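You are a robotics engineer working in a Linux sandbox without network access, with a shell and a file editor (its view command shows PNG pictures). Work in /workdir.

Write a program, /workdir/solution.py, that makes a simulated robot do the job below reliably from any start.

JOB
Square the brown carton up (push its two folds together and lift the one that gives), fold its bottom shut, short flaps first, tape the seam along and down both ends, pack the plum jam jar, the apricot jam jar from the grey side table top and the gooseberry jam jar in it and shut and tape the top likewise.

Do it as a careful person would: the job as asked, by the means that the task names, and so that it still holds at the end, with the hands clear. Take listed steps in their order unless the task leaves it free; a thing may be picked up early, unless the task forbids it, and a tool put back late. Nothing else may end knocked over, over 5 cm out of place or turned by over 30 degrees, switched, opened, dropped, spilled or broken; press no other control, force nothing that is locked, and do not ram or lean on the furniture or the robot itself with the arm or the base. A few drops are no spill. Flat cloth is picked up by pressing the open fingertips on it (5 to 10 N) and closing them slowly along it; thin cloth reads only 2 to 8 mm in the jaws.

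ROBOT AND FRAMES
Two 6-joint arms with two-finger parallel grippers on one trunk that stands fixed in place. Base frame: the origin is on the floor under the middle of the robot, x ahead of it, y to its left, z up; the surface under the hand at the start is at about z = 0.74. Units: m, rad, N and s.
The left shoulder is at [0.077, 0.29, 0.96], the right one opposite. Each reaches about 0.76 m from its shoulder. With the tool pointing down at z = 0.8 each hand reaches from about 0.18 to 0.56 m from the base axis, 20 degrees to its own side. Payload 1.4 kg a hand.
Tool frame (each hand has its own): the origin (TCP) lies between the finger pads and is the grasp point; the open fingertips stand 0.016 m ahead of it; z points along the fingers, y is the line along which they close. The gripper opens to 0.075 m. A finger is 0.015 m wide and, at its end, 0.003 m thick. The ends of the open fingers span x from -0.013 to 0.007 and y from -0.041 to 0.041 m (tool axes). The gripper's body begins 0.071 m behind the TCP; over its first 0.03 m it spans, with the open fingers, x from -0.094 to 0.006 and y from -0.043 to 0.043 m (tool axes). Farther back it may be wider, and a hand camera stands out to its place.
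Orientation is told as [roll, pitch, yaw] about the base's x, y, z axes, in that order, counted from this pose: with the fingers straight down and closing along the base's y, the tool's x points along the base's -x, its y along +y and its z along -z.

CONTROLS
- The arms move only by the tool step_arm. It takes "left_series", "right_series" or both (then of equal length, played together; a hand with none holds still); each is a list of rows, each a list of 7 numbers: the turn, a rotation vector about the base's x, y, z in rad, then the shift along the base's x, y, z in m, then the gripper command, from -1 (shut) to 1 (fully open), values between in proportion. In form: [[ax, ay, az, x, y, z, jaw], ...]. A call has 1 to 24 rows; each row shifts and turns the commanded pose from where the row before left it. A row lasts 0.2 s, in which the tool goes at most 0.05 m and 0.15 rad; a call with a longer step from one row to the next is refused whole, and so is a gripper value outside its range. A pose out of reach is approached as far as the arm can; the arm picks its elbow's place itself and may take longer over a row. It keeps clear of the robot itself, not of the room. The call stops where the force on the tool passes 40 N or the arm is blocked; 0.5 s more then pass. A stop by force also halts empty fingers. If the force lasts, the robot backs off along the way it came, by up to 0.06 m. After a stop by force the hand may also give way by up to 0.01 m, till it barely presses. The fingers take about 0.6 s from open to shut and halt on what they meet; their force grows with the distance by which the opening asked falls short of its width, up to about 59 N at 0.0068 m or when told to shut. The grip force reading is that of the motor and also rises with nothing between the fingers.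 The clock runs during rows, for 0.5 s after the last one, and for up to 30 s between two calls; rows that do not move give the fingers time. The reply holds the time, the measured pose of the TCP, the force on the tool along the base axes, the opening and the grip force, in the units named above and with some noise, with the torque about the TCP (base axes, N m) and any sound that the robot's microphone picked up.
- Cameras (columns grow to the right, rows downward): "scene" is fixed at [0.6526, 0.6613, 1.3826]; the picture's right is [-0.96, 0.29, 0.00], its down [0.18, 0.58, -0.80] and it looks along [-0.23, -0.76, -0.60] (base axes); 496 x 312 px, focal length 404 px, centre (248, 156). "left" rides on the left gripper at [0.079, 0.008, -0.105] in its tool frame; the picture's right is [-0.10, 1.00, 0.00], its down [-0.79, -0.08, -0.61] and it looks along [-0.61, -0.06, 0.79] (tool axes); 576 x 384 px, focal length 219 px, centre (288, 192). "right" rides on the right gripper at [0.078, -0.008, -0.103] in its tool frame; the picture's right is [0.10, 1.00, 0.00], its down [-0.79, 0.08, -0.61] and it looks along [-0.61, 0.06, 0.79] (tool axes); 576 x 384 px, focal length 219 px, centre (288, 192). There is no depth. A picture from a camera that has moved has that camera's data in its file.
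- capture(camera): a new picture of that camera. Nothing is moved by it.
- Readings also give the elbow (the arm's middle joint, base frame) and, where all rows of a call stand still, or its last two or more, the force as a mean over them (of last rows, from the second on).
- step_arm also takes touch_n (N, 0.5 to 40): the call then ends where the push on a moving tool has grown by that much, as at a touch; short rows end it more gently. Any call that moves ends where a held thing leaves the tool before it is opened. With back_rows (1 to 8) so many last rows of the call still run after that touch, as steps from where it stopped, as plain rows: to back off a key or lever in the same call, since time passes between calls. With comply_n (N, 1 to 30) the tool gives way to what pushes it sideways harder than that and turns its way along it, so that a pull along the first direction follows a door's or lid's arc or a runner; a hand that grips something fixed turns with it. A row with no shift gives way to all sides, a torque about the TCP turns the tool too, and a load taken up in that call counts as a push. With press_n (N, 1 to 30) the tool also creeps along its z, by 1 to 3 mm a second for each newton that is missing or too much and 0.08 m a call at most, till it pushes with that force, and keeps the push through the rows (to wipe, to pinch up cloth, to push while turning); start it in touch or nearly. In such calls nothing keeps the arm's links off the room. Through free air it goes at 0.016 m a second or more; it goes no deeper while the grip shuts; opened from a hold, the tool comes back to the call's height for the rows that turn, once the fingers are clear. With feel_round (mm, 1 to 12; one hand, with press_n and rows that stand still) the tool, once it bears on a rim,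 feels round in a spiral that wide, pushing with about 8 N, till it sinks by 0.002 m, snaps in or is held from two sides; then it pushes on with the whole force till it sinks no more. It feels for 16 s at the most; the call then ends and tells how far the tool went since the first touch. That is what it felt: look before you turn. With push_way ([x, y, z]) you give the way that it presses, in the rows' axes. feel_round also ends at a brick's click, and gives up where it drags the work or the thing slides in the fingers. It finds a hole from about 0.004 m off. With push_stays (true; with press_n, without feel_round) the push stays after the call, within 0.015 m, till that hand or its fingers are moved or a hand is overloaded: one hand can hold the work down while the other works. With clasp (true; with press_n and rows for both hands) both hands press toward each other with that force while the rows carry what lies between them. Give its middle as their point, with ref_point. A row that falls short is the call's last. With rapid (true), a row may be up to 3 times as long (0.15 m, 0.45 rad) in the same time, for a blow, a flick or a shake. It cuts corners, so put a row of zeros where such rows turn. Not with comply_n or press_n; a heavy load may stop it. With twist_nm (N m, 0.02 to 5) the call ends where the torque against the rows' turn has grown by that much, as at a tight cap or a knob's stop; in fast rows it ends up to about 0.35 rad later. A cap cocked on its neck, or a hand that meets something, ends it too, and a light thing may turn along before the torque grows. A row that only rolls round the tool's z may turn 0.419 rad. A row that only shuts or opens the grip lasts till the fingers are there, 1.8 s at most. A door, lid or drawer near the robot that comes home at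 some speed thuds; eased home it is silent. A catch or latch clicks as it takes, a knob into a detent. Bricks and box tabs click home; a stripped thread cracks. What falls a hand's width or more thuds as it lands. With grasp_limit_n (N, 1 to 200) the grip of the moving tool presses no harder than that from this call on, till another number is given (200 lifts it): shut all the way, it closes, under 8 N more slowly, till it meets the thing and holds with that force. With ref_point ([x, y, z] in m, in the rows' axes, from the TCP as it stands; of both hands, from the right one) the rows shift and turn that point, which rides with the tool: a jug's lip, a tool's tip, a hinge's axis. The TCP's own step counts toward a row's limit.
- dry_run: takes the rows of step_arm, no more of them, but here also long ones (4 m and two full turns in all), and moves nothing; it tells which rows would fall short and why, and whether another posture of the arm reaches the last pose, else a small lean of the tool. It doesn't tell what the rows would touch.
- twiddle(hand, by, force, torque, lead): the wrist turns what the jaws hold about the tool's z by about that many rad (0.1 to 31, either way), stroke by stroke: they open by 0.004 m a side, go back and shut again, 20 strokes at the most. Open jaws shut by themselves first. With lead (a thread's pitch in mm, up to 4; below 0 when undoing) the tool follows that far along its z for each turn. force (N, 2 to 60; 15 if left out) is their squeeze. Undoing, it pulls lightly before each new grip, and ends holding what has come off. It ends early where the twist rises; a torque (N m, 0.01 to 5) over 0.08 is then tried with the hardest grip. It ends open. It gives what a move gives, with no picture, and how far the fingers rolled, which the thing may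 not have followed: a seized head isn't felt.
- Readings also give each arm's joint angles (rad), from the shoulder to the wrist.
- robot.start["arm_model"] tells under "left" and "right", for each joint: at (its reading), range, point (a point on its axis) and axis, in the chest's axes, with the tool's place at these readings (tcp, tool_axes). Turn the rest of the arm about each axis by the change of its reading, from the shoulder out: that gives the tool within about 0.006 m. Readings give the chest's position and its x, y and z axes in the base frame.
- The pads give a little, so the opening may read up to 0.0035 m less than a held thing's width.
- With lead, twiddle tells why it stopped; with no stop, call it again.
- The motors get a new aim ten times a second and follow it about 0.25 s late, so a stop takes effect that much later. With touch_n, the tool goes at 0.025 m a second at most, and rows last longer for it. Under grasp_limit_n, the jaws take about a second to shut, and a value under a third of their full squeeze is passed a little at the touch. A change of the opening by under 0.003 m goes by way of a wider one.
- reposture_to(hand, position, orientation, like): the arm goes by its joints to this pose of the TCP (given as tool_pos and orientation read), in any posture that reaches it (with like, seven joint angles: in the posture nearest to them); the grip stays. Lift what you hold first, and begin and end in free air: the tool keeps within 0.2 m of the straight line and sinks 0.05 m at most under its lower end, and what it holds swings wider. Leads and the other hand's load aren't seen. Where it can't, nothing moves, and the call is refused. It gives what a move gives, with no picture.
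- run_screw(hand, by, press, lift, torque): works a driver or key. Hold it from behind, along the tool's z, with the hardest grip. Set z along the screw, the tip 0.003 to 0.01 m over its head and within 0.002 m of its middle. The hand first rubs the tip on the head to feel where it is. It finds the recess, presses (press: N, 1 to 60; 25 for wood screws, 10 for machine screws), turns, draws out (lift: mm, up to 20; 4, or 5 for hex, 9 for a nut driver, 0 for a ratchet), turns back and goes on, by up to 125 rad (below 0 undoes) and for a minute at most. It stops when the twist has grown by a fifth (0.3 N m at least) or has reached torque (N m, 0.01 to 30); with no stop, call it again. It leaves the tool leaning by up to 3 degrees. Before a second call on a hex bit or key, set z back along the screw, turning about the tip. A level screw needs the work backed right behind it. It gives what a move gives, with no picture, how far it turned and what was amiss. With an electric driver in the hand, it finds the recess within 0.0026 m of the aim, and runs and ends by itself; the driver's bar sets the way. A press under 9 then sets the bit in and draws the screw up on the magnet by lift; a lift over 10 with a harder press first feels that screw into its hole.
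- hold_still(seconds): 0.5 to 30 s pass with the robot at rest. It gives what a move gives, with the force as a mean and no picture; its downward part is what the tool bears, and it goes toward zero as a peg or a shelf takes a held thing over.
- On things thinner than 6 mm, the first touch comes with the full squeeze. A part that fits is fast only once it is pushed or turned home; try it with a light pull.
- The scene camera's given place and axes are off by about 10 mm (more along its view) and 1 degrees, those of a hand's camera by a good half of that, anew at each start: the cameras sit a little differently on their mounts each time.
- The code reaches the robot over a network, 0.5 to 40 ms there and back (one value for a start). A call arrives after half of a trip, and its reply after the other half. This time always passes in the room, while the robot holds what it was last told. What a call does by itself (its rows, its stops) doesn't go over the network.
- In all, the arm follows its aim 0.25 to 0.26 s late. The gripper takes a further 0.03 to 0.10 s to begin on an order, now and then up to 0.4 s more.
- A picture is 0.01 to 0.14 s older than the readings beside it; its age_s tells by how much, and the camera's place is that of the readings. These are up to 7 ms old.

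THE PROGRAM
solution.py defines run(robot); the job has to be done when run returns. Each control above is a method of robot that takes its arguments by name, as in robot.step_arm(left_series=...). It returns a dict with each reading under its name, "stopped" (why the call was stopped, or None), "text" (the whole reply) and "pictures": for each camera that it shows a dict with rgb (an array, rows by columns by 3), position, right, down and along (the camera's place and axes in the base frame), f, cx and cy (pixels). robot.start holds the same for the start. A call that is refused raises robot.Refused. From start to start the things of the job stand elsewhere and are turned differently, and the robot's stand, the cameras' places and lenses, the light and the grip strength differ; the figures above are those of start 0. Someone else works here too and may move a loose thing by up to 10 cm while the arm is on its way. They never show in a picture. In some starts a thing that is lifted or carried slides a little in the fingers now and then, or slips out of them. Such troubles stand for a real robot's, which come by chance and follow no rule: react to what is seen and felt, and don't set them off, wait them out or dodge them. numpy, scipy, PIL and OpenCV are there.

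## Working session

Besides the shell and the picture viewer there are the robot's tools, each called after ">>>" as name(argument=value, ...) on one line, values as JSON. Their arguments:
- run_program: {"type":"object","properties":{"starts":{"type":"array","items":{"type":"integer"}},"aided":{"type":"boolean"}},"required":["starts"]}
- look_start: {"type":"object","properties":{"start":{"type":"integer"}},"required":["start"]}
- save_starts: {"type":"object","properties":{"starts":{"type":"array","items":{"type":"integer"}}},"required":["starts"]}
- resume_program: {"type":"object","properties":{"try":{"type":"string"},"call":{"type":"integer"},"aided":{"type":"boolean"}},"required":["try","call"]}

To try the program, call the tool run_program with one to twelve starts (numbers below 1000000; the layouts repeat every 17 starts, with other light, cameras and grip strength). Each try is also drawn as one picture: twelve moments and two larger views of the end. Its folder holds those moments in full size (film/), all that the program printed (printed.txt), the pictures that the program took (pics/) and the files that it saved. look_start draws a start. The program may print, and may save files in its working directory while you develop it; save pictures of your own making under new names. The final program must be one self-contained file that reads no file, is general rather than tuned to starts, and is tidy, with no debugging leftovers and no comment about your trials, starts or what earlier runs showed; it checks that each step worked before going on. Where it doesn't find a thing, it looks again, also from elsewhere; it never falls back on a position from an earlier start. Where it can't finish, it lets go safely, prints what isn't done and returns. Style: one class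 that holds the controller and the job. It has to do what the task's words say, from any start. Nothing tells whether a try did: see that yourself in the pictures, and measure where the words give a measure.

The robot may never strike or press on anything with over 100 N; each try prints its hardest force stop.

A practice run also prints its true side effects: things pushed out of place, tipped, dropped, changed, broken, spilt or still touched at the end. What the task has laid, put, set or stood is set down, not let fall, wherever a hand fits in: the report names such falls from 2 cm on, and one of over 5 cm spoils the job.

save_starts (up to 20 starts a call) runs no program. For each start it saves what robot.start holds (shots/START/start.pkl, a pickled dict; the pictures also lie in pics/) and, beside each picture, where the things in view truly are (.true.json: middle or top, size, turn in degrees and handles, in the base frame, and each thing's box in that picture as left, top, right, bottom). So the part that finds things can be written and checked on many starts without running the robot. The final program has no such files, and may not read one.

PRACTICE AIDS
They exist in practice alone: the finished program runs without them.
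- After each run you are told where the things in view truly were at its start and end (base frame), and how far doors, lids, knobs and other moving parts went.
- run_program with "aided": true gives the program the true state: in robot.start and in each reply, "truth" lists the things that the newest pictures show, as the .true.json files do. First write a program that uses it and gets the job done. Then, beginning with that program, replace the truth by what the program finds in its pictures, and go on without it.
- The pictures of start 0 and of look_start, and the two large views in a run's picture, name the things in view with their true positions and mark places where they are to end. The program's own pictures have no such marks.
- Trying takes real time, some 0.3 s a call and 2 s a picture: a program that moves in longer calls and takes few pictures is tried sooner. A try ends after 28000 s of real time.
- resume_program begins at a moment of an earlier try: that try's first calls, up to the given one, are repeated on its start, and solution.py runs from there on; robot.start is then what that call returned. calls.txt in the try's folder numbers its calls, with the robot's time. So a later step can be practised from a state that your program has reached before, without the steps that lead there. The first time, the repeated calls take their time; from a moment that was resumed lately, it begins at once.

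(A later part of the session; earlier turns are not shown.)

```bash
cd /workdir; cat src/d_carton.py src/e_flaps.py
```

```text
    # ------------------------------------------------------------ squaring and turning the carton

    def at(self, *local):
        return self.origin + self.axes @ vec(*local)

    def square_up(self, hold=20):
        """Hold the lower layer by its flap, lift the free fold and push it toward the other one till past square."""
        u, v = self.axes[:, 0], self.axes[:, 1]
        azimuth, tilt, roll = grid(bearing(v) + np.arange(-0.5, 0.51, 0.05), np.arange(0.5, 1.2, 0.05), (-np.pi / 2, np.pi / 2))
        R = leaning(azimuth, tilt, roll)
        edge = self.at(-0.02, -0.114, 0.0115) - 0.01 * np.abs(R[:, :, 0] @ v)[:, None] * v - R @ TIP
        pin = edge[:, None] + np.array([0.03 * UP - 0.008 * v, -0.008 * v, 0.002 * v, 0.005 * v - 0.004 * UP])
        i = self.choose('the lower flap', 'left', pin[:, :3], R[:, None], np.abs(azimuth - bearing(v)) + np.abs(tilt - 0.9),
                        tips=False, ignore=['carton', 'arm'], enough=0.003)
        pin = [(p, R[i]) for p in pin[i]]

        angles = np.radians([6, 12, 20, 30, 45, 60, 75, 90, 105, 120, 135])
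        radii = np.interp(angles, np.radians([20, 60]), [0.135, 0.122])
        arc = np.stack([-LONG / 2 - radii * np.cos(angles) - CARD * np.sin(angles), 0 * angles,
                        CARD + radii * np.sin(angles) - CARD * np.cos(angles)], 1)
        arc = np.vstack([(-0.249, 0, 0.035), (-0.249, 0, 0.002), (-0.236, 0, 0.002), arc])
        azimuth, tilt, roll, across = grid(bearing(u) + np.arange(-0.6, 0.61, 0.1), np.arange(0.3, 1.0, 0.05),
                                           (-np.pi / 2, np.pi / 2), np.arange(-0.035, 0.036, 0.01))
        R = leaning(azimuth, tilt, roll)
        tip = TIP - np.sign(R[:, 2, 1, None]) * Y * 0.0315
        offset = across[:, None] * v - 0.01 * np.abs(R[:, :, 0] @ u)[:, None] * u - spin(R, tip)
        hook = self.origin + arc @ self.axes.T + offset[:, None]
        cost = 0.5 * np.abs(azimuth - bearing(u)) + np.abs(tilt - 0.7) + 5 * np.abs(across + 0.02)
        i = self.choose('the free fold', 'right', hook, R[:, None], cost, width=0.06, tips=False, ignore=['carton'], enough=0.025,
                        other=self.posture('left', *pin[-1]))
        hook = [(p, R[i]) for p in hook[i]]; show=lambda:self.show('right',pt=tip[i])
        self.travel('right', *hook[0], jaw=0.6)
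        self.travel('left', *pin[0], jaw=-1.0)
        self.go(left=pin[1:2], right=hook[1:2], step=0.008)
        self.settle(*HANDS, within=0.0007)
        self.go(left=pin[2:], step=0.002)
        self.stay(3, pushes={'left': -6 * UP})
        self.go(right=hook[2:3], step=0.003)
        self.stay(3, pushes={'right': 3 * u}); show()
        self.go(right=hook[3:5], step=0.004); show()
        self.go(right=hook[5:8], step=0.006, pushes={'right': 1.5 * u}); show()
        self.go(right=hook[8:], step=0.01, pushes={'right': 1.5 * (u - UP)}); show(); self.look('scene'); self.state()
        self.robot.hold_still(seconds=hold)
        self.go(right=hook[-2:9:-1], step=0.015, pushes={'right': np.zeros(3)})
        self.shift('right', -0.04 * u + 0.02 * UP)
        self.shift('left', -0.03 * v + 0.02 * UP, step=0.008, pushes={'left': np.zeros(3)})
        self.opening = np.pi / 2

    def middle(self):
        return self.at(-SHORT / 2 * np.cos(self.opening), 0, CARD + SHORT / 2 * np.sin(self.opening))

    def panel(self, name):
        """Middle of a flap's crease (or of a wall), and the directions along, outward and to its inner face."""
        origin, axes = carton_panels(self.opening, self.flaps)[name][:2]
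        return self.at(*origin), self.axes @ axes

    def corners(self):
        panels = carton_panels(self.opening, self.flaps).values()
        local = np.vstack([origin + np.transpose(grid(*zip(low, high))) @ axes.T for origin, axes, low, high in panels])
        return self.origin + local @ self.axes.T

    def flap_grips(self, hand, name):
        """Poses at which the fingers can pinch a flap by its edge, and their costs."""
        crease, axes = self.panel(name)
        along, out, inner = axes.T
        askew, flip, aside = (a[:, None] for a in grid(np.arange(-0.9, 0.91, 0.1), (-1, 1), (-0.03, 0, 0.03)))
        p, R = crease + 0.055 * out + aside * along, frame(np.tan(askew) * along - out, y=flip * inner)
        shape = hand_balls(hand, 0.056)
        free = (self.carton_distance(p[:, None] + shape[:, :3] @ np.swapaxes(R, 1, 2)) - shape[:, 3]).min(1) > 0.003
        return p[free], R[free], (0.5 * np.abs(askew) + 3 * np.abs(aside))[free, 0]

    def carry_carton(self, end, spot, direction):
        """Take the carton by a flap of one end and stand it with that end up, at a spot, its long side in a direction."""
        middle, corners = self.middle(), self.corners()
        out = self.axes[:, 1] * (1 if end == 'top' else -1)
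        rise = np.arccos(np.clip(out[2], -1, 1)) * unit(np.cross(out, UP))
        risen = vec(0, 0.25, 0.5, 0.75, 1, 1, 1)[:, None]
        lift = vec(0, 0.012, 0.025, 0.03, 0.03, 0.02, 0) * (1 if out[2] < 0.7 else 0.5)
        nearest = (direction - bearing(turn(rise) @ self.axes[:, 0]) + np.pi / 2) % np.pi - np.pi / 2
        holds = [(wall, 0.0) for wall in WALLS]
        if abs(out[2]) < 0.5:
            holds += product([max(WALLS, key=lambda wall: self.panel(wall)[0][2])], (0.15, 0.3, 0.45, 0.6))
        plans = []
        for yaw, moved in product((nearest, nearest - np.sign(nearest) * np.pi), (vec(0, 0, 0, 0.2, 0.6, 1, 1), vec(0, 0.1, 0.4, 0.7, 0.9, 1, 1))):
            M = turn(moved[:, None] * yaw * UP) @ turn(risen * rise)
            swung = (corners - middle) @ np.swapaxes(M, 1, 2)
            centres = middle + moved[:, None] * (vec(*spot[:2], 0) - middle)
            centres[:, 2] = TABLE + lift - swung[..., 2].min(1)
            squeeze = min([0.015] + [distance(centres[1:, None] + swung[1:]).min() for distance in self.obstacles.values()])
            for hand, (wall, ahead) in product(HANDS, holds):
                p, R, cost = self.flap_grips(hand, (wall, end))
                places, turns = centres + spin(M, p[:, None] - middle), M @ R[:, None]
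                ends = places[:, [0, -1]] - 0.042 * turns[:, [0, -1]][..., 2]
                backed = eased(hand, ends, turns[:, [0, -1]])
                backed[:, 0], turns[:, 0] = (turn(ahead * unit(rise)) @ a[:, 0] for a in (backed, turns))
                places = np.concatenate([ends[:, :1], places, ends[:, 1:]], 1)
                turns = np.concatenate([backed[:, :1], turns, backed[:, 1:]], 1)
                score, i = self.best(hand, places, turns, cost + 0.2 * abs(yaw) + 0.4 * (wall in WALLS[1::2])
                                     + 2 * ahead - 30 * squeeze, 0.05, ignore=['carton', 'arm'])
                if i is not None:
                    plans.append((score, hand, list(zip(places[i], turns[i])), M[-1], centres[-1], (wall, ahead, yaw, moved[2], cost[i], squeeze)))
        if not plans:
            raise Unfinished('no flap to carry the carton by is in reach')
        score, hand, path, M, centre, why = max(plans, key=lambda plan: plan[0]); print('carry',hand,'%.2f'%score,why[0],f(np.array(why[1:]),3))
        self.park(OTHER[hand])
        self.travel(hand, *path[0], jaw=0.5)
        self.go(**{hand: path[1:2]}, step=0.01)
        self.stay(6, jaws={hand: -1.0})
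        self.go(**{hand: path[2:-2]}, step=0.012, swing=0.06)
        self.go(**{hand: path[-2:-1]}, step=0.005)
        self.stay(5, jaws={hand: 0.5})
        self.go(**{hand: path[-1:]}, step=0.01)
        self.origin, self.axes = centre + M @ (self.origin - middle), M @ self.axes

    def turn_over(self):
        """Lift the carton between two fingertips on its long sides, below and beside its centre of gravity,
        so that it swings most of the way round, and roll it down onto its bottom."""
        top, way = self.seam()
        across, spot = np.cross(way, UP), vec(*top[:2], TABLE)
        stages = np.array([(0.04, 0.046, 0.018, 0), (0.04, 0.046, 0, 0), (0.065, 0.202, 0, 0.5), (0.065, 0.186, 0, 0.5),
                           (0.015, 0.181, 0, 0.75), (-0.04, 0.155, 0, 1), (-0.045, 0.122, 0, 1), (-0.045, 0.122, 0.022, 1)])
        pivots = spot + stages[:, :1] * way + stages[:, 1:2] * UP
        paths, other, toward = {}, None, {'left': -across, 'right': across}
        for hand in HANDS:
            R = leaning(*grid(np.arange(-np.pi, np.pi, 0.15), np.arange(0.5, 1.5, 0.1), np.arange(-np.pi, np.pi, np.pi / 6)))
            shape = hand_balls(hand, 0)
            R = R[(((shape[:, :3] - TIP) @ np.swapaxes(R, 1, 2)) @ toward[hand] + shape[:, 3]).max(1) < -0.004]
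            k, rolled = grid(np.arange(len(R)), (0, -0.3, 0.3, -0.6, 0.6))
            R = turn(rolled[:, None, None] * stages[:, 3:] * across) @ R[k, None]
            off = SHORT / 2 + CARD + 0.008 * np.abs(R[..., 0] @ across) + stages[:, 2]
            p = pivots - off[..., None] * toward[hand] - R @ TIP
            cost = np.abs(R[:, 0, :, 2] @ toward[hand] - 0.75) + 2 * np.abs(np.abs(R[:, 0, :, 0] @ across) - 0.3) + np.abs(rolled)
            i = self.choose('a long wall', hand, p, R, cost, ignore=['carton'] + ['arm'] * (other is None), other=other)
            paths[hand], other = list(zip(p[i], R[i])), self.posture(hand, p[i], R[i]); print('tip',hand,rolled[i],f(R[i,0,:,2]@np.column_stack([way,across,UP]),2),f(R[i,0,:,1]@np.column_stack([way,across,UP]),2))
        for hand in HANDS:
            self.travel(hand, *paths[hand][0], jaw=-1.0)
        self.go(**{h: paths[h][1:2] for h in HANDS}, step=0.006)
        self.settle(*HANDS, within=0.003, tries=2)
        self.stay(4, pushes={h: 4 * toward[h] for h in HANDS}); self.show(*HANDS)
        self.go(**{h: paths[h][2:3] for h in HANDS}, step=0.008, rest=5); self.show(*HANDS); self.spy('left')
        self.go(**{h: paths[h][3:-1] for h in HANDS}, step=0.006, rest=1); self.show(*HANDS); self.spy('left')
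        self.stay(2, pushes={h: np.zeros(3) for h in HANDS})
        self.go(**{h: paths[h][-1:] for h in HANDS}, step=0.008)
        M = turn(np.pi * across)
        self.origin, self.axes = spot + M @ (self.origin - top), M @ self.axes

    # ------------------------------------------------------------ flaps

    def seam(self):
        """Middle of the upper face, and the direction along it from the right hand's end to the left hand's."""
        along = self.axes[:, 0]
        return self.middle() + (DEEP + CARD) / 2 * UP, along * np.sign(along @ (shoulder('left') - self.middle()))

    def upper_flaps(self):
        """The short flaps and the long flaps that are uppermost, each by the hand that folds it."""
        end, way = 'top' if self.axes[2, 1] > 0 else 'bottom', self.seam()[1]
        short = sorted(('left', 'right'), key=lambda wall: self.panel(wall)[1][:, 2] @ way)
        long = sorted(('front', 'back'), key=lambda wall: self.panel(wall)[1][:, 2] @ np.cross(way, UP))
        return [{hand: (wall, end) for hand, wall in zip(HANDS, walls)} for walls in (short, long)]

    def flap_axes(self, name, angle):
        return self.axes @ carton_panels(self.opening, {name: angle})[name][1]

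    def plan_stroke(self, hand, name, angles, aside, leans, cost, other=None, radius=0.057, widths=PADS_APART):
        """Poses at which the outer pad holds a flap at each angle. The candidates (rows) lean ahead and sideways."""
        along, _, inward = self.panel(name[0])[1].T
        origin, axes = carton_panels(self.opening, {name: angles})[name][:2]
        _, out, inner = np.moveaxis(self.axes @ axes, -1, 0)
        ahead, sideways, flip = (np.broadcast_to(a, (len(cost), len(angles)))[..., None] for a in leans)
        R = frame(np.tan(ahead) * inward + np.tan(sideways) * along - UP, y=flip * (inward * np.cos(ahead) + UP * np.sin(ahead)))
        lead = CARD / 2 + 0.008 * np.abs(np.sum(R[..., 0] * inner, -1)) + 0.003 * np.maximum(-np.sum(flip * R[..., 1] * inner, -1), 0)
        p = self.at(*origin) + radius * out + aside - lead[..., None] * inner - spin(R, TIP - flip * Y * np.reshape(widths, (-1, 1)) / 2)
        i = self.choose(f'the {" ".join(name)} flap', hand, p, R, cost, PADS_APART, 0.006, tips=False, other=other,
                        ignore=['arm'] if other is None else [])
        print('stroke',hand,name,f(np.r_[ahead[i,-1],sideways[i,-1],flip[i,-1]],1))
        return list(zip(p[i], R[i]))

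    def straddle(self, plans):
        """Bring the fingers down wide on both sides of upright flaps, and narrow them for the stroke."""
        for hand, ((p, R), *_) in plans.items():
            self.travel(hand, p + 0.035 * UP, R, jaw=jaw_for(0.056))
        self.go(**{h: plan[:1] for h, plan in plans.items()}, step=0.007)
        if max((self.pose(h)[0] - self.aimed(h)[0]) @ UP for h in plans) > 0.008:
            raise Unfinished('a finger came down on the edge of a flap')
        self.settle(*plans)
        self.stay(3, jaws={h: jaw_for(PADS_APART) for h in plans})

    def lag(self, hand):
        """How far the hand's working point is from its aim."""
        (p, R), (goal, G), point = self.pose(hand), self.aimed(hand), self.working_point(hand)
        return goal + G @ point - p - R @ point

    def strokes(self, names, angles, plans, force, steps):
        """Push flaps through planned steps. The hands wait for each other, and their sideways pushes cancel."""
        def needed(angle):
            return force * np.interp(angle, np.radians([-5, 0, 6, 20]), [0, 0.2, 0.6, 1])

        def reached(hand, k):
            return angles[hand][k] - self.lag(hand) @ self.flap_axes(names[hand], angles[hand][k])[:, 2] / 0.057

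        for k in steps:
            for attempt in range(5):
                pushes = {}
                for h in names:
                    was = reached(h, k - (attempt == 0))
                    push = self.exerted(h) @ self.flap_axes(names[h], was)[:, 2] + needed(angles[h][k]) - needed(was)
                    pushes[h] = np.clip(push, 0.6 * needed(angles[h][k]), 1.5 * force) * self.flap_axes(names[h], angles[h][k])[:, 2]
                if len(names) == 2:
                    h = max(names, key=lambda h: angles[h][k])
                    out, limit = self.flap_axes(names[h], angles[h][k])[:, 1], 0.45 * np.linalg.norm(pushes[h])
                    pushes[h] = pushes[h] + out * np.clip(-sum(pushes.values())[:2] @ out[:2] / (out[:2] @ out[:2] + 0.1), -limit, limit)
                self.go(**{h: plans[h][k:k + 1] for h in names}, step=0.004, pushes=pushes)
                print('   ',k,*['%s %d>%d'%(h[0],np.degrees(angles[h][k]),np.degrees(reached(h,k)))+f(self.exerted(h)@self.flap_axes(names[h],reached(h,k)),1) for h in names],file=LOG)
                if all(reached(h, k) > angles[h][k] - 0.08 for h in names):
                    break
            else:
                raise Unfinished('a flap does not give')
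            if k%4==2: self.look('left'); self.state()

    def fold_short(self):
        """Fold both short flaps at once. They spring half way back."""
        names = self.upper_flaps()[0]
        angles = np.radians([-5, 0, 6, 13, 20, 28, 37, 47, 58, 70, 80, 90, 99])
        before, plans, other = dict(self.flaps), {}, None
        self.flaps.update({name: np.maximum(angles, 0) for name in names.values()})
        for hand in ('right', 'left'):
            ahead, sideways, flip = grid(np.arange(0.2, 1.05, 0.1) if hand == 'left' else [0.0], np.arange(-0.9, 0.91, 0.1), (-1, 1))
            aside = np.clip(0.05 * (self.opening - np.pi / 2), -0.01, 0.01) * self.panel(names[hand][0])[1][:, 0]
            plans[hand] = self.plan_stroke(hand, names[hand], angles, aside, (ahead[:, None], sideways[:, None], flip[:, None]),
                                           np.abs(ahead - 0.6) + 0.5 * np.abs(sideways), other)
            other = np.array([self.posture(hand, *pose) for pose in plans[hand]])
        self.flaps = before
        self.straddle(plans)
        self.strokes(names, {h: angles for h in HANDS}, plans, 4.5, range(1, len(angles)))
        self.go(**{h: plans[h][11:6:-1] + [(plans[h][7][0] + 0.015 * UP, plans[h][7][1])] for h in HANDS}, step=0.008,
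                pushes={h: np.zeros(3) for h in HANDS})
        self.flaps.update({name: np.radians(56) for name in names.values()})

    def overfold(self, name):
        """Pinch a half folded short flap against its wall, so far that it springs back to shut."""
        along, _, inward = self.panel(name[0])[1].T
        angles = np.radians([40, 55, 70, 85, 100, 115, 130, 140, 155])
        radii = vec(0.065, 0.06, 0.06, 0.06, 0.06, 0.058, 0.055, 0.052, 0.05)
        reach, heights = radii * np.sin(angles), radii * np.cos(angles) + 0.003
        widths = np.minimum(0.075, reach + CARD + vec(1, 1, 1, 1, 1, 0.01, 0.004, 0, 0))
        sideways, flip, ease = grid(np.arange(-0.3, 0.31, 0.1), (-1, 1), np.arange(0, 0.5, 0.1))
        R = frame(np.tan(sideways)[:, None] * along - UP, y=flip[:, None] * inward)[:, None]
        tips = (self.panel(name)[0] + (reach + CARD / 2)[:, None] * inward + heights[:, None] * UP
                + 0.035 * np.sign(R[..., 0] @ along)[..., None] * along)
        outward = unit(np.cross(tips - shoulder('right'), UP)) * (ease[:, None] * np.maximum(heights, 0) / heights[0])[..., None]
        R = turn(outward) @ R
        p = tips - spin(R, TIP + (flip[:, None] * widths / 2)[..., None] * Y)
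        i = self.choose(f'the {" ".join(name)} flap', 'right', p, R, np.abs(sideways) + 0.7 * ease, 0.075, ignore=['carton'])
        path = list(zip(p[i], R[i])); print('pinch',sideways[i],flip[i],ease[i])
        self.travel('right', path[0][0] + 0.005 * UP, path[0][1], jaw=1.0)
        self.go(right=path[:1], step=0.008)
        self.settle('right')
        self.go(right=path[1:5], step=0.005, pushes={'right': -3 * UP})
        for pose, width, force in zip(path[5:], widths[5:], (3, 3, 1.5, 1.5)):
            self.go(right=[pose], step=0.005, jaws={'right': jaw_for(width)}, pushes={'right': -force * UP}, rest=1)
        self.robot.hold_still(seconds=20)
        self.go(right=path[4:5], step=0.008, jaws={'right': 1.0}, pushes={'right': np.zeros(3)})
        self.go(right=[path[2], (path[0][0] + 0.005 * UP, path[0][1])], step=0.012)
        self.flaps[name] = np.pi / 2

    def fold_long(self, short=None):
        """Fold both long flaps, the near one ahead, and keep them down under the two fingertips of the left hand.
        A short flap that would spring up is first pressed down, till the near flap covers it."""
        names, way = self.upper_flaps()[1], self.seam()[1]
        near = np.radians([-5, 0, 6, 12, 18, 25, 33, 42, 50, 58, 66, 77, 88])
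        far = np.radians([-5, 0, 6, 12, 18, 25, 33, 40, 42, 42, 43, 48, 55, 62, 69, 76, 83, 90])
        wait = len(near) if short else 0
        angles = {'right': np.r_[near, [np.pi / 2] * (wait + len(far) - len(near))], 'left': far}
        if short:
            self.flaps[short] = np.radians(104)
        before, plans = dict(self.flaps), {}
        sense = np.sign(self.panel(names['left'][0])[1][:, 0] @ way)
        sideways, flip = grid(np.arange(0.4, 1.15, 0.1), (-1, 1))
        self.flaps.update({names['right']: np.maximum(angles['right'][wait:], 0), names['left']: np.maximum(far, 0)})
        plans['left'] = self.plan_stroke('left', names['left'], far, 0.065 * way,
                                         (0.0, -sense * sideways[:, None], flip[:, None]), np.abs(sideways - 0.9))
        other = np.array([self.aim['left']] * wait + [self.posture('left', *pose) for pose in plans['left']])
        self.flaps.update({names['right']: np.maximum(angles['right'], 0), names['left']: np.r_[np.zeros(wait), np.maximum(far, 0)]})
        ahead, sideways, flip = grid(np.arange(0.2, 1.05, 0.1), np.arange(-0.3, 0.71, 0.1), (-1, 1))
        share = np.interp(angles['right'], np.radians([0, 60]), [0.3, 1])
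        plans['right'] = self.plan_stroke('right', names['right'], angles['right'], (0.01 if short else 0.037) * way,
                                          (ahead[:, None] * share, -sense * sideways[:, None], flip[:, None]),
                                          np.abs(ahead - 0.5) + np.abs(sideways - (0.4 if short else 0.2)), other, 0.054,
                                          np.where(angles['right'] < np.pi / 2, PADS_APART, 0))
        if short:
            self.flaps.update({names['right']: np.maximum(near, 0) * (near < 0.9), names['left']: 0.0})
            pressing = self.plan_pressing(short, np.array([self.posture('right', *pose) for pose in plans['right'][:wait]]))
        self.flaps = before
        across = np.cross(way, UP)
        if short:
            self.flaps[short] = np.radians(56)
            self.travel('left', *pressing[0], jaw=-1.0)
            self.go(left=pressing[1:], step=0.005, pushes={'left': -5 * UP})
            self.stay(4, pushes={'left': -15 * UP - 2.5 * across}); self.show('left'); self.look('left'); self.state()
            self.flaps[short] = np.pi / 2
        moving = {h: names[h] for h in (('right',) if short else HANDS)}
        self.straddle({h: plans[h] for h in moving})
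        self.strokes(moving, angles, plans, 7.0, range(1, len(near)))
        self.go(right=plans['right'][-1:], step=0.003, jaws={'right': -1.0}, pushes={'right': -9 * UP + 2 * across})
        self.flaps[names['right']] = np.pi / 2
        if short:
            self.go(left=pressing[:1], step=0.008, pushes={'left': np.zeros(3)})
            self.straddle({'left': plans['left']})
            self.stay(3, pushes={'right': -17 * UP + 3.5 * across})
        self.strokes({'left': names['left']}, angles, plans, 7.0, range(len(near) - wait + bool(short), len(far) - 1))
        self.go(left=plans['left'][-1:], step=0.003, pushes={'left': -13 * UP}, rest=1); self.show(*HANDS); self.look('left'); self.state()
        self.flaps[names['left']] = np.pi / 2
        p, R = plans['right'][-1]
        self.go(right=[(p - 0.06 * R[:, 2], R)], step=0.01, pushes={'right': np.zeros(3)})
        p, R = plans['left'][-1]
        turns = turn(np.arange(0, 0.6, 0.05)[:, None] * unit(np.cross(R[:, 2], -UP))) @ R
        places = p + R @ TIP - turns @ TIP
        i = self.choose('the seam', 'left', places[:, None], turns[:, None], 3 * np.abs(turns[:, 2, 2] + 0.89), PADS_APART, ignore=['carton', 'arm']); print('steep',np.arccos(-turns[i,2,2]))
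        self.go(left=[(places[i], turns[i])], swing=0.05); self.show('left'); self.look('left'); self.state()

    def plan_pressing(self, name, other):
        """Poses that take a half folded short flap down onto the jars under the shut fingers, clear of the other hand."""
        way, angles = self.seam()[1], np.radians([25, 50, 70, 90, 104])
        tips = self.panel(name)[0] + 0.05 * self.flap_axes(name, angles)[..., 1] + 0.02 * np.cross(way, UP) + 0.005 * UP
        askew, tilt, roll = grid(np.arange(-0.3, 0.91, 0.15), np.arange(0.3, 0.9, 0.1), np.arange(-3, 3) * np.pi / 6)
        R = leaning(bearing(-way) + askew, tilt, roll)[:, None]
        p = tips[np.minimum(np.arange(len(other)) + 2, 4)] - R @ TIP
        i = self.choose(f'the {" ".join(name)} flap', 'left', p, R, 2 * np.abs(tilt - 0.45) + 0.3 * np.abs(askew - 0.3),
                        enough=0.012, tips=False, other=other)
        print('press',askew[i],tilt[i],roll[i])
        return [(tip - R[i, 0] @ TIP, R[i, 0]) for tip in tips]
```

```bash
cd /workdir; cat src/f_tape.py src/g_jars.py src/h_layout.py src/k_job.py
```

```text
    # ------------------------------------------------------------ the tape gun

    def note_gun(self, middle, axes):
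        self.gun = middle, axes
        self.obstacles['gun'] = lambda P: gun_distance((P - middle) @ axes)

    def gun_grips(self, middles, axes):
        """Poses over and round the handle of a gun that lies in any number of ways."""
        return (middles + axes @ GUN_GRIP)[:, None] + vec(0.07, 0)[:, None] * UP, (axes @ GUN_IN_TOOL)[:, None]

    def ready_gun(self):
        """Drag the gun by its roll till it lies out of the way, with its handle handy."""
        for _ in range(4):
            self.refind_gun()
            middle, axes = self.gun
            roll, outline = middle + axes @ ROLL, (GUN_BALLS[:, :3] - ROLL) @ axes.T
            x, y, angle = grid(np.arange(-0.15, 0.16, 0.03), np.arange(-0.15, 0.16, 0.03), np.arange(-1.95, 2, 0.15))
            by = np.column_stack([x, y, 0 * x])
            share = np.linspace(0.2, 1, 5)[:, None, None]
            swept = (roll + share * by)[:, :, None] + outline @ np.swapaxes(turn(share * angle[:, None] * UP), -1, -2)
            room = np.min([distance(swept) for name, distance in self.obstacles.items() if name != 'gun'], 0) - GUN_BALLS[:, 3]
            apart = (self.carton_distance(swept) - GUN_BALLS[:, 3]).min(2)
            cost = 3 * np.hypot(x, y) + 0.15 * np.abs(angle) + 10 * np.maximum(0.16 - apart[-1], 0)
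            cost += 9 * ((room.min((0, 2)) < 0.015) | (apart.min(0) < 0.02) | (self.inside_strip(roll + by) < 0.04))
            cost += 30 * np.maximum(0.015 - (trunk_distance(swept[-1] + 0.07 * UP) - GUN_BALLS[:, 3]).min(1), 0)
            cost -= 0.5 * (np.hypot(x, y) + np.abs(angle) < 0.01)
            turned = turn(angle[:, None] * UP) @ axes
            i = self.choose('the tape gun', 'right', *self.gun_grips(roll + by - turned @ ROLL, turned), cost, 0.056, ignore=['gun', 'arm'])
            if np.hypot(x[i], y[i]) + abs(angle[i]) < 0.01:
                return
            self.drag('gun', roll + 0.027 * UP, by[i], angle[i], 12.0, 0.056)
            self.note_gun(roll + by[i] - turned[i] @ ROLL, turned[i])
        raise Unfinished('the tape gun could not be turned to hand')

    def take_gun(self):
        """Grip the lying gun by its handle and lift it."""
        middle, axes = self.gun
        grip, A = GUN_GRIP, GUN_IN_TOOL
        p, R = middle + axes @ grip, axes @ A.T
        self.travel('right', p + 0.07 * UP, R, jaw=0.5)
        self.go(right=[(p, R)], step=0.012)
        self.settle('right')
        self.stay(6, jaws={'right': -1.0})
        del self.obstacles['gun']
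        self.held['right'] = {'weight': 4.0, 'middle': A @ (vec(0.03, -0.005, 0) - grip), 'point': A @ (ROLLER - grip),
                              'balls': np.column_stack([(GUN_BALLS[:, :3] - grip) @ A.T, GUN_BALLS[:, 3]]), 'grip': grip, 'axes': A}
        self.shift('right', 0.06 * UP, step=0.008)

    def lay_gun(self, middle, axes):
        held = self.held['right']
        p, R = middle + axes @ held['grip'], axes @ held['axes'].T
        self.travel('right', p + 0.05 * UP, R)
        self.go(right=[(p + 0.001 * UP, R)], step=0.006)
        self.held['right'] = None
        self.stay(2, jaws={'right': -1.0})
        self.stay(4, jaws={'right': 0.5})
        self.shift('right', 0.07 * UP)
        self.note_gun(middle, axes)

    def gun_pose(self, roller, way, lean):
        """Tool pose with the roller at a place and the gun's handle raised by lean from the way it is drawn."""
        held = self.held['right']
        R = frame(np.cross(UP, way), x=-np.cos(lean) * way - np.sin(lean) * UP) @ held['axes'].T
        return roller - R @ held['point'], R

    def roller(self):
        p, R = self.pose('right')
        return p + R @ self.held['right']['point']

    def plan_steadying(self, top, way, gun_postures):
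        """Poses that bring one pad of the left hand down on the far flap, clear of the passing gun."""
        across = np.cross(way, UP)
        azimuth, tilt, roll, along = grid(bearing(-across) + np.arange(-0.2, 0.91, 0.1), np.arange(0.6, 1.15, 0.1),
                                          (-np.pi / 2, np.pi / 2), (0.0, 0.02, 0.04, 0.06, 0.075))
        R = leaning(azimuth, tilt, roll)
        upper = np.sign(R[:, 2, 1, None]) * Y * 0.0375
        p = top + along[:, None] * way + 0.052 * across - spin(R, TIP + upper)
        lower = (p + spin(R, TIP - upper * 1.1) - top) @ across - 0.01 * np.abs(R[:, :, 0] @ across)
        p = np.repeat(p[:, None], len(gun_postures), 1)
        i = self.choose('the far flap, beside the gun,', 'left', p, R[:, None], 9 * (lower < SHORT / 2 + CARD + 0.004) + 3 * np.abs(along - 0.04), 0.075, 0.02,
                        ignore=['carton'], other=gun_postures)
        print('steady',f(np.r_[azimuth[i]-bearing(-across),tilt[i],roll[i],along[i],lower[i]],3))
        return [(p[i, 0] + 0.02 * UP + 0.012 * across, R[i]), (p[i, 0] + 0.008 * UP, R[i]), (p[i, 0], R[i])]

    def tape_seam(self):
        """Draw one strip up the end wall, along the seam and down the other end wall."""
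        top, way = self.seam()
        radius, half, press = ROLLER_RADIUS, LONG / 2 + CARD, 6.0

        def pose(x, z, lean):
            return self.gun_pose(top + x * way + z * UP, way, np.radians(lean))

        def draw(x, z, lean, push=None, step=0.005, rest=0, counter=None):
            pushes = {} if push is None else {'right': push[0] * way + push[1] * UP}
            paths = {'right': [pose(x, z, lean)]}
            if counter is not None:
                pushes['left'], paths['left'] = counter[0] * way + counter[1] * UP, [self.aimed('left')]
            self.go(**paths, step=step, swing=0.05, pushes=pushes, rest=rest); Taper(self,top,way).rep('%d %d'%(x*1000,z*1000))
            return (self.roller() - top) @ way, (self.roller() - top) @ UP

        ahead = [(-0.03, radius, 90), (0.01, radius, 80), (0.05, radius, 68), (half, radius, 50), (half + radius, -0.05, 48), (half + 0.045, -0.03, 59)]
        steadying = self.plan_steadying(top, way, np.array([self.posture('right', *pose(*a)) for a in ahead]))
        start = -half - radius
        self.travel('right', *pose(start - 0.02, -0.05, 97))
        draw(start - 0.006, -0.05, 97)
        self.settle('right')
        draw(start, -0.05, 97, (press, 0), rest=4, counter=(-2, -19))
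        wall = draw(start, -0.003, 97, (press, 1))[0]
        draw(wall + 0.002, radius + 0.008, 97, (1.2, 0), 0.003)
        edge = wall + radius - 0.004
        draw(edge + 0.006, radius + 0.008, 97, (0.3, 0), 0.003, counter=(0, -12))
        draw(edge + 0.008, radius, 97, (0.3, -press), 0.002)
        level = draw(-0.03, radius, 90)[1]; self.ck('half')
        self.shift('left', -0.04 * self.aimed('left')[1][:, 2], step=0.008, pushes={'left': np.zeros(3)})
        self.travel('left', *steadying[0], jaw=1.0)
        self.go(left=steadying[1:], step=0.004)
        self.stay(3, pushes={'left': -11 * UP})
        x = draw(half - 0.022, level, 54)[0]
        x = draw(2 * half - 0.032 - x, level, 50)[0]; self.ck('edge')
        draw(x, level, 50, (0, -0.5), rest=2)
        draw(half + radius + 0.004, level, 48, (0, 0), 0.003)
        draw(half + radius + 0.004, -0.012, 47, (0, 0), 0.003)
        self.settle('right', within=0.002)
        draw(half + radius - 0.003, -0.014, 47, (-press, -0.5), 0.001, rest=2, counter=(3, -11))
        wall = draw(half + radius - 0.003, -0.055, 47, (-press, -1))[0]; self.ck('down')
        draw(wall, -0.055, 59)
        draw(wall + 0.006, -0.055, 59, (0, 0), 0.002, rest=2, counter=(0, -11))
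        draw(wall + 0.04, -0.03, 59)
        self.go(left=steadying[1::-1], step=0.006, pushes={'left': np.zeros(3)})

    # ------------------------------------------------------------ the jars

    def note_jar(self, name, foot):
        self.jars[name] = foot
        self.obstacles[name] = lambda P: post_distance(P, foot, JAR_RADIUS, foot[2] + JAR_HEIGHT)

    def jar_grips(self, hand, feet, hold):
        """Poses over and round jars at some feet, with level jaws: the number of the foot, places, axes and cost."""
        tilt, height, short = hold
        k, askew = grid(np.arange(len(feet)), np.arange(-0.9, 0.91, 0.3) * (1 if tilt else 2))
        R = leaning(bearing(feet[k] - shoulder(hand)) + askew, tilt, 0)
        p = feet[k] - short * np.cross(R[:, :, 1], UP)
        return k, p[:, None] + (height + vec(0.055, 0))[:, None] * UP, R[:, None], 0.2 * np.abs(askew)

    def plan_take(self, hand, name, hold):
        _, p, R, cost = self.jar_grips(hand, self.jars[name][None], hold)
        score, i = self.best(hand, p, R, cost, 0.075, 0.012, ignore=[name, 'arm'])
        return score, None if i is None else (p[i], R[i, 0])

    def take_jar(self, hand, name, hold):
        """Go for a jar, make sure from above that it still stands there, and lift it."""
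        for _ in range(3):
            take = self.plan_take(hand, name, hold)[1]
            if take is None:
                break
            self.travel(hand, take[0][0], take[1], jaw=1.0)
            if self.refind_jar(name, hand) < 0.012:
                break
        take = self.plan_take(hand, name, hold)[1]
        if take is None:
            raise Slipped(f'the {name} jar has been moved')
        (above, around), R = take
        self.travel(hand, above, R)
        self.go(**{hand: [(around, R)]}, step=0.012)
        self.settle(hand, within=0.002)
        self.stay(5, jaws={hand: -1.0}); self.show(hand)
        if abs(self.width(hand) - 0.05) > 0.004:
            self.go(**{hand: [(around, R), (above, R)]}, jaws={hand: 1.0})
            raise Slipped(f'the fingers missed the {name} jar')
        foot = (self.jars[name] - around) @ R
        middle = foot + JAR_HEIGHT / 2 * R[2]
        self.held[hand] = {'weight': 1.0, 'middle': middle, 'point': foot, 'balls': np.array([(*middle, 0.036)])}
        del self.obstacles[name]
        self.go(**{hand: [(above, R)]}, step=0.012); self.show(hand)

    def release_jar(self, hand, name, foot, width):
        self.held[hand] = None
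        self.stay(2, jaws={hand: -1.0}); self.show(hand)
        self.stay(3, jaws={hand: jaw_for(width)})
        self.note_jar(name, foot)

    def move_jar(self, name, spots, costs):
        """Stand a jar on the best of some spots."""
        plans = []
        for hand, hold in product(HANDS, HOLDS):
            score, take = self.plan_take(hand, name, hold)
            if take:
                k, p, R, cost = self.jar_grips(hand, spots, hold)
                more, i = self.best(hand, p, R, cost + costs[k], 0.075, ignore=[name, 'arm'])
                if i is not None:
                    plans.append((score + more - 0.3 * hold[0], hand, hold, spots[k[i]], p[i], R[i, 0]))
        if not plans:
            raise Unfinished(f'the {name} jar is out of reach')
        score, hand, hold, spot, (above, around), R = max(plans, key=lambda plan: plan[0]); print('move',name,hand,hold[0],f(self.jars[name],3),f(spot,3),'%.2f'%score)
        self.park(OTHER[hand])
        self.take_jar(hand, name, hold)
        self.travel(hand, above, R)
        self.go(**{hand: [(around, R)]}, step=0.008)
        self.release_jar(hand, name, spot, 0.075)
        self.go(**{hand: [(above, R)]})

    def free_spots(self, name):
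        """Places on the table where a jar has room."""
        origin, axes, low, high = self.strip
        spots = origin + np.transpose(grid(*(np.arange(a + 0.04, b - 0.03, 0.025) for a, b in zip(low, high)), [0.0])) @ axes.T
        middles = spots + 0.03 * UP
        room = [distance(middles) for other, distance in self.obstacles.items() if other != name] + [self.carton_distance(middles)]
        return spots[np.min(room, 0) > 0.055]

    def plan_packing(self, slot):
        """How high to hold a jar, and poses that take it over the flaps and down into its slot."""
        (top, way), (along, aside, facing) = self.seam(), slot
        across = np.cross(way, UP)
        foot = vec(*top[:2], TABLE + 2 * CARD) + along * way + aside * across
        inside = foot + 0.3 * (vec(*top[:2], foot[2]) + 0.02 * way - foot)
        height, ease, askew = grid((0.056, 0.061, 0.066), (0.1, 0.2, 0.3), (-0.1, 0, 0.1))
        feet = np.array([inside + 0.177 * UP, inside + 0.13 * UP, inside + 0.09 * UP, foot + 0.045 * UP, foot])
        R = frame(-UP, x=turn((facing + askew)[:, None] * UP) @ way)[:, None]
        R = eased('right', feet, R, (ease[:, None] * vec(1, 0.4, 0, 0, 0))[..., None])
        p = feet + height[:, None, None] * R[..., 2] * -1
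        i = self.choose('the inside of the carton', 'right', p, R, 30 * height + ease + np.abs(askew), 0.06, 0.008, ignore=['arm'])
        return height[i], list(zip(p[i], R[i])), foot

    def pack_jar(self, name, slot):
        height, path, foot = self.plan_packing(slot); print('pack',name,height)
        if self.plan_take('right', name, (0.0, height, 0))[1] is None:
            spots = self.free_spots(name)
            reach = np.linalg.norm((spots - shoulder('right'))[:, :2], axis=1)
            spots = spots[(reach > 0.28) & (reach < 0.47)]
            tight = np.min([distance(spots + 0.03 * UP) for distance in (*self.obstacles.values(), self.carton_distance)], 0)
            self.move_jar(name, spots, np.linalg.norm(spots - self.jars[name], axis=1) - 12 * np.minimum(tight, 0.1))
        self.park('left')
        self.take_jar('right', name, (0.0, height, 0))
        self.travel('right', *path[0])
        self.settle('right', within=0.002)
        self.go(right=path[1:-1], step=0.01)
        self.settle('right', within=0.0015); self.show('right')
        self.go(right=path[-1:], step=0.007)
        self.release_jar('right', name, foot, 0.06)
        self.go(right=path[-2:0:-1], step=0.015)

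    # ------------------------------------------------------------ making room

    def note_leaflet(self, foot, axes):
        self.leaflet = foot, axes
        self.obstacles['leaflet'] = lambda P: leaflet_distance((P - foot) @ axes)

    def flat_outline(self):
        return self.origin + np.transpose(grid(np.linspace(-0.24, 0.1, 5), np.linspace(-0.118, 0.118, 3), [0.01])) @ self.axes.T

    def note_strip(self):
        """The part of the table that is sure to be there: where the things lie, up to the leaflet's foot."""
        foot, axes = self.leaflet
        things = (np.vstack([self.flat_outline(), *self.jars.values(), self.gun[0]]) - foot) @ axes
        left = np.sign((shoulder('left') - foot) @ axes[:, 0])
        ends = things[:, 0].min() - (0.07 if left > 0 else 0.25), things[:, 0].max() + (0.25 if left > 0 else 0.07)
        self.strip = foot, axes, vec(ends[0], things[:, 1].min() - 0.01), vec(ends[1], 0.03)

    def inside_strip(self, P):
        foot, axes, low, high = self.strip
        return -box_distance(((P - foot) @ axes)[..., :2], low, high)

    def plan_station(self):
        """Where both hands can work on the standing carton: at the right arm's best reach, its seam toward the left
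        shoulder, well on the table and with room for the gun before the leaflet."""
        angles = np.radians(np.arange(15, 43))
        spots = (shoulder('right') + 0.42 * np.array([heading(a) for a in angles])) * (1, 1, 0) + TABLE * UP
        ways = unit((shoulder('left') - spots) * (1, 1, 0))
        inside = self.inside_strip(spots + LONG / 2 * ways)
        room = self.obstacles['leaflet'](spots - 0.25 * ways + 0.16 * UP)
        i = np.argmin(np.abs(angles - 0.5) + 10 * np.maximum(0.015 - inside, 0) + 10 * np.maximum(0.04 - room, 0))
        self.station = spots[i], bearing(ways[i]); print('station',np.degrees(angles[i]),f(spots[i],3),'inside %.3f room %.3f'%(inside[i],room[i]))

    def plan_flat(self):
        """The shift and turn that bring the flat carton far enough from the trunk to be squared and stood up."""
        x, y, angle = grid(np.arange(-0.1, 0.31, 0.01), np.arange(-0.2, 0.21, 0.01), np.arange(-0.4, 0.41, 0.1))
        by = np.column_stack([x, y, 0 * x])
        place = self.origin + by
        outline = place[:, None] + (self.flat_outline() - self.origin) @ np.swapaxes(turn(angle[:, None] * UP), 1, 2)
        room = np.minimum(self.obstacles['leaflet'](outline) - 0.03, self.obstacles['gun'](outline) - 0.01).min(1)
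        room = np.minimum(room, self.obstacles['gun'](outline[:, 1]) - 0.06)
        beyond = np.max([np.linalg.norm((place - shoulder(h))[:, :2], axis=1) for h in HANDS], 0) - 0.7
        cost = (np.hypot(x, y) + 0.15 * np.abs(angle) + 4 * np.maximum(0.46 - place[:, 0], 0) + 4 * np.maximum(beyond, 0)
                + 20 * np.maximum(-room, 0) + 20 * np.maximum(-self.inside_strip(outline).min(1), 0))
        return by[cost.argmin()], angle[cost.argmin()]

    def clear_jars(self, by, angle):
        """Stand the jars aside that are where the carton will be dragged, squared or worked on."""
        places = [(self.origin + share * by, turn(share * angle * UP) @ self.axes) for share in (0, 0.5, 1)]
        zones = [(*place, vec(-0.24, -0.118), vec(0.1, 0.118)) for place in places[:2]]
        zones += [(*places[2], vec(-0.32, -0.14), vec(0.17, 0.14))]
        zones += [(self.station[0], turn(self.station[1] * UP), vec(-0.25, -0.19), vec(0.25, 0.15))]

        def room(P):
            return np.min([box_distance(((P - origin) @ axes)[..., :2], low, high) for origin, axes, low, high in zones], 0)

        def clear(name):
            spots = self.free_spots(name)
            tight = np.min([distance(spots + 0.03 * UP) for other, distance in self.obstacles.items() if other != name], 0)
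            costs = 3 * np.linalg.norm(spots - self.jars[name], axis=1) - 10 * np.minimum(tight, 0.075)
            costs += np.where(room(spots) < 0.045, 2 + 8 * np.maximum(np.linalg.norm(spots - shoulder('left'), axis=1) - 0.65, 0), 0)
            self.move_jar(name, spots, costs)

        for _ in range(12):
            in_way = [name for name in JARS if room(self.jars[name]) < 0.03]
            if not in_way:
                return
            free = [name for name in in_way if any(self.plan_take(h, name, hold)[1] for h in HANDS for hold in HOLDS)]
            name = max(free or in_way, key=lambda name: np.linalg.norm(self.jars[name] - shoulder('left')))
            self.attempt(lambda: clear(name), name)
        raise Unfinished('the jars could not be cleared away')

    def place_flat(self):
        for _ in range(4):
            by, angle = self.plan_flat()
            self.clear_jars(by, angle)
            if np.linalg.norm(by) + 0.2 * abs(angle) < 0.025:
                return
            point, M = self.at(0.02, 0, 0.01), turn(angle * UP)
            self.drag('carton', point, by + M @ (point - self.origin) + self.origin - point, angle, 4.0, 0.075)
            self.origin, self.axes = self.origin + by, M @ self.axes
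            self.refind_flat()
        raise Unfinished('the flat carton could not be dragged into reach')

    # ------------------------------------------------------------ the job

    def attempt(self, step, name):
        """Do a step with a jar. If it slips or has been moved, look for it. Tells whether the step was done."""
        try:
            step()
            return True
        except Slipped as slip:
            print(slip)
            hand = next((h for h in HANDS if self.held[h]), None)
            if hand:
                self.held[hand] = None
                self.shift(hand, 0.04 * UP, jaws={hand: 1.0})
            self.refind_jar(name, hand or 'right')
            return False

    def stand_at_station(self, end):
        for _ in range(4):
            self.refind_carton()
            upright = self.axes[2, 1] * (1 if end == 'top' else -1) > 0.9
            askew = (bearing(self.axes[:, 0]) - self.station[1] + np.pi / 2) % np.pi - np.pi / 2
            if upright and np.linalg.norm((self.middle() - self.station[0])[:2]) < 0.012 and abs(askew) < 0.06:
                return
            self.carry_carton(end, *self.station)
        raise Unfinished(f'the carton could not be stood {end} up')

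    def shut_and_tape(self, packed):
        self.fold_short()
        self.refind_carton(); self.ck('short')
        short = self.upper_flaps()[0]
        for hand in ('right',) if packed else ('right', 'left'):
            self.park('left')
            self.overfold(short[hand])
            self.refind_carton()
        self.ready_gun(); self.ck('overfolded')
        self.fold_long(short['left'] if packed else None); self.ck('long')
        resting = self.gun
        self.take_gun()
        self.tape_seam()
        self.lay_gun(*resting)
        self.refind_carton(); self.ck('taped')

    def work(self, stage=0):
        if stage < 1:
            self.note_strip()
            self.plan_station()
            self.place_flat(); self.ck('placed')
        if stage < 2:
            self.square_up(); self.ck('squared')
        if stage < 3:
            self.stand_at_station('bottom'); self.ck('standing')
        if stage < 4:
            self.shut_and_tape(False)
        if stage < 5:
            self.turn_over()
            self.stand_at_station('top'); self.ck('flipped')
        if stage < 6:
            for name, slot in zip(JARS, SLOTS):
                if not any(self.attempt(lambda: self.pack_jar(name, slot), name) for _ in range(5)):
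                    raise Unfinished(f'the {name} jar could not be packed')
            self.refind_carton(); self.ck('packed')
        self.shut_and_tape(True)
        for hand in HANDS:
            self.park(hand)
```

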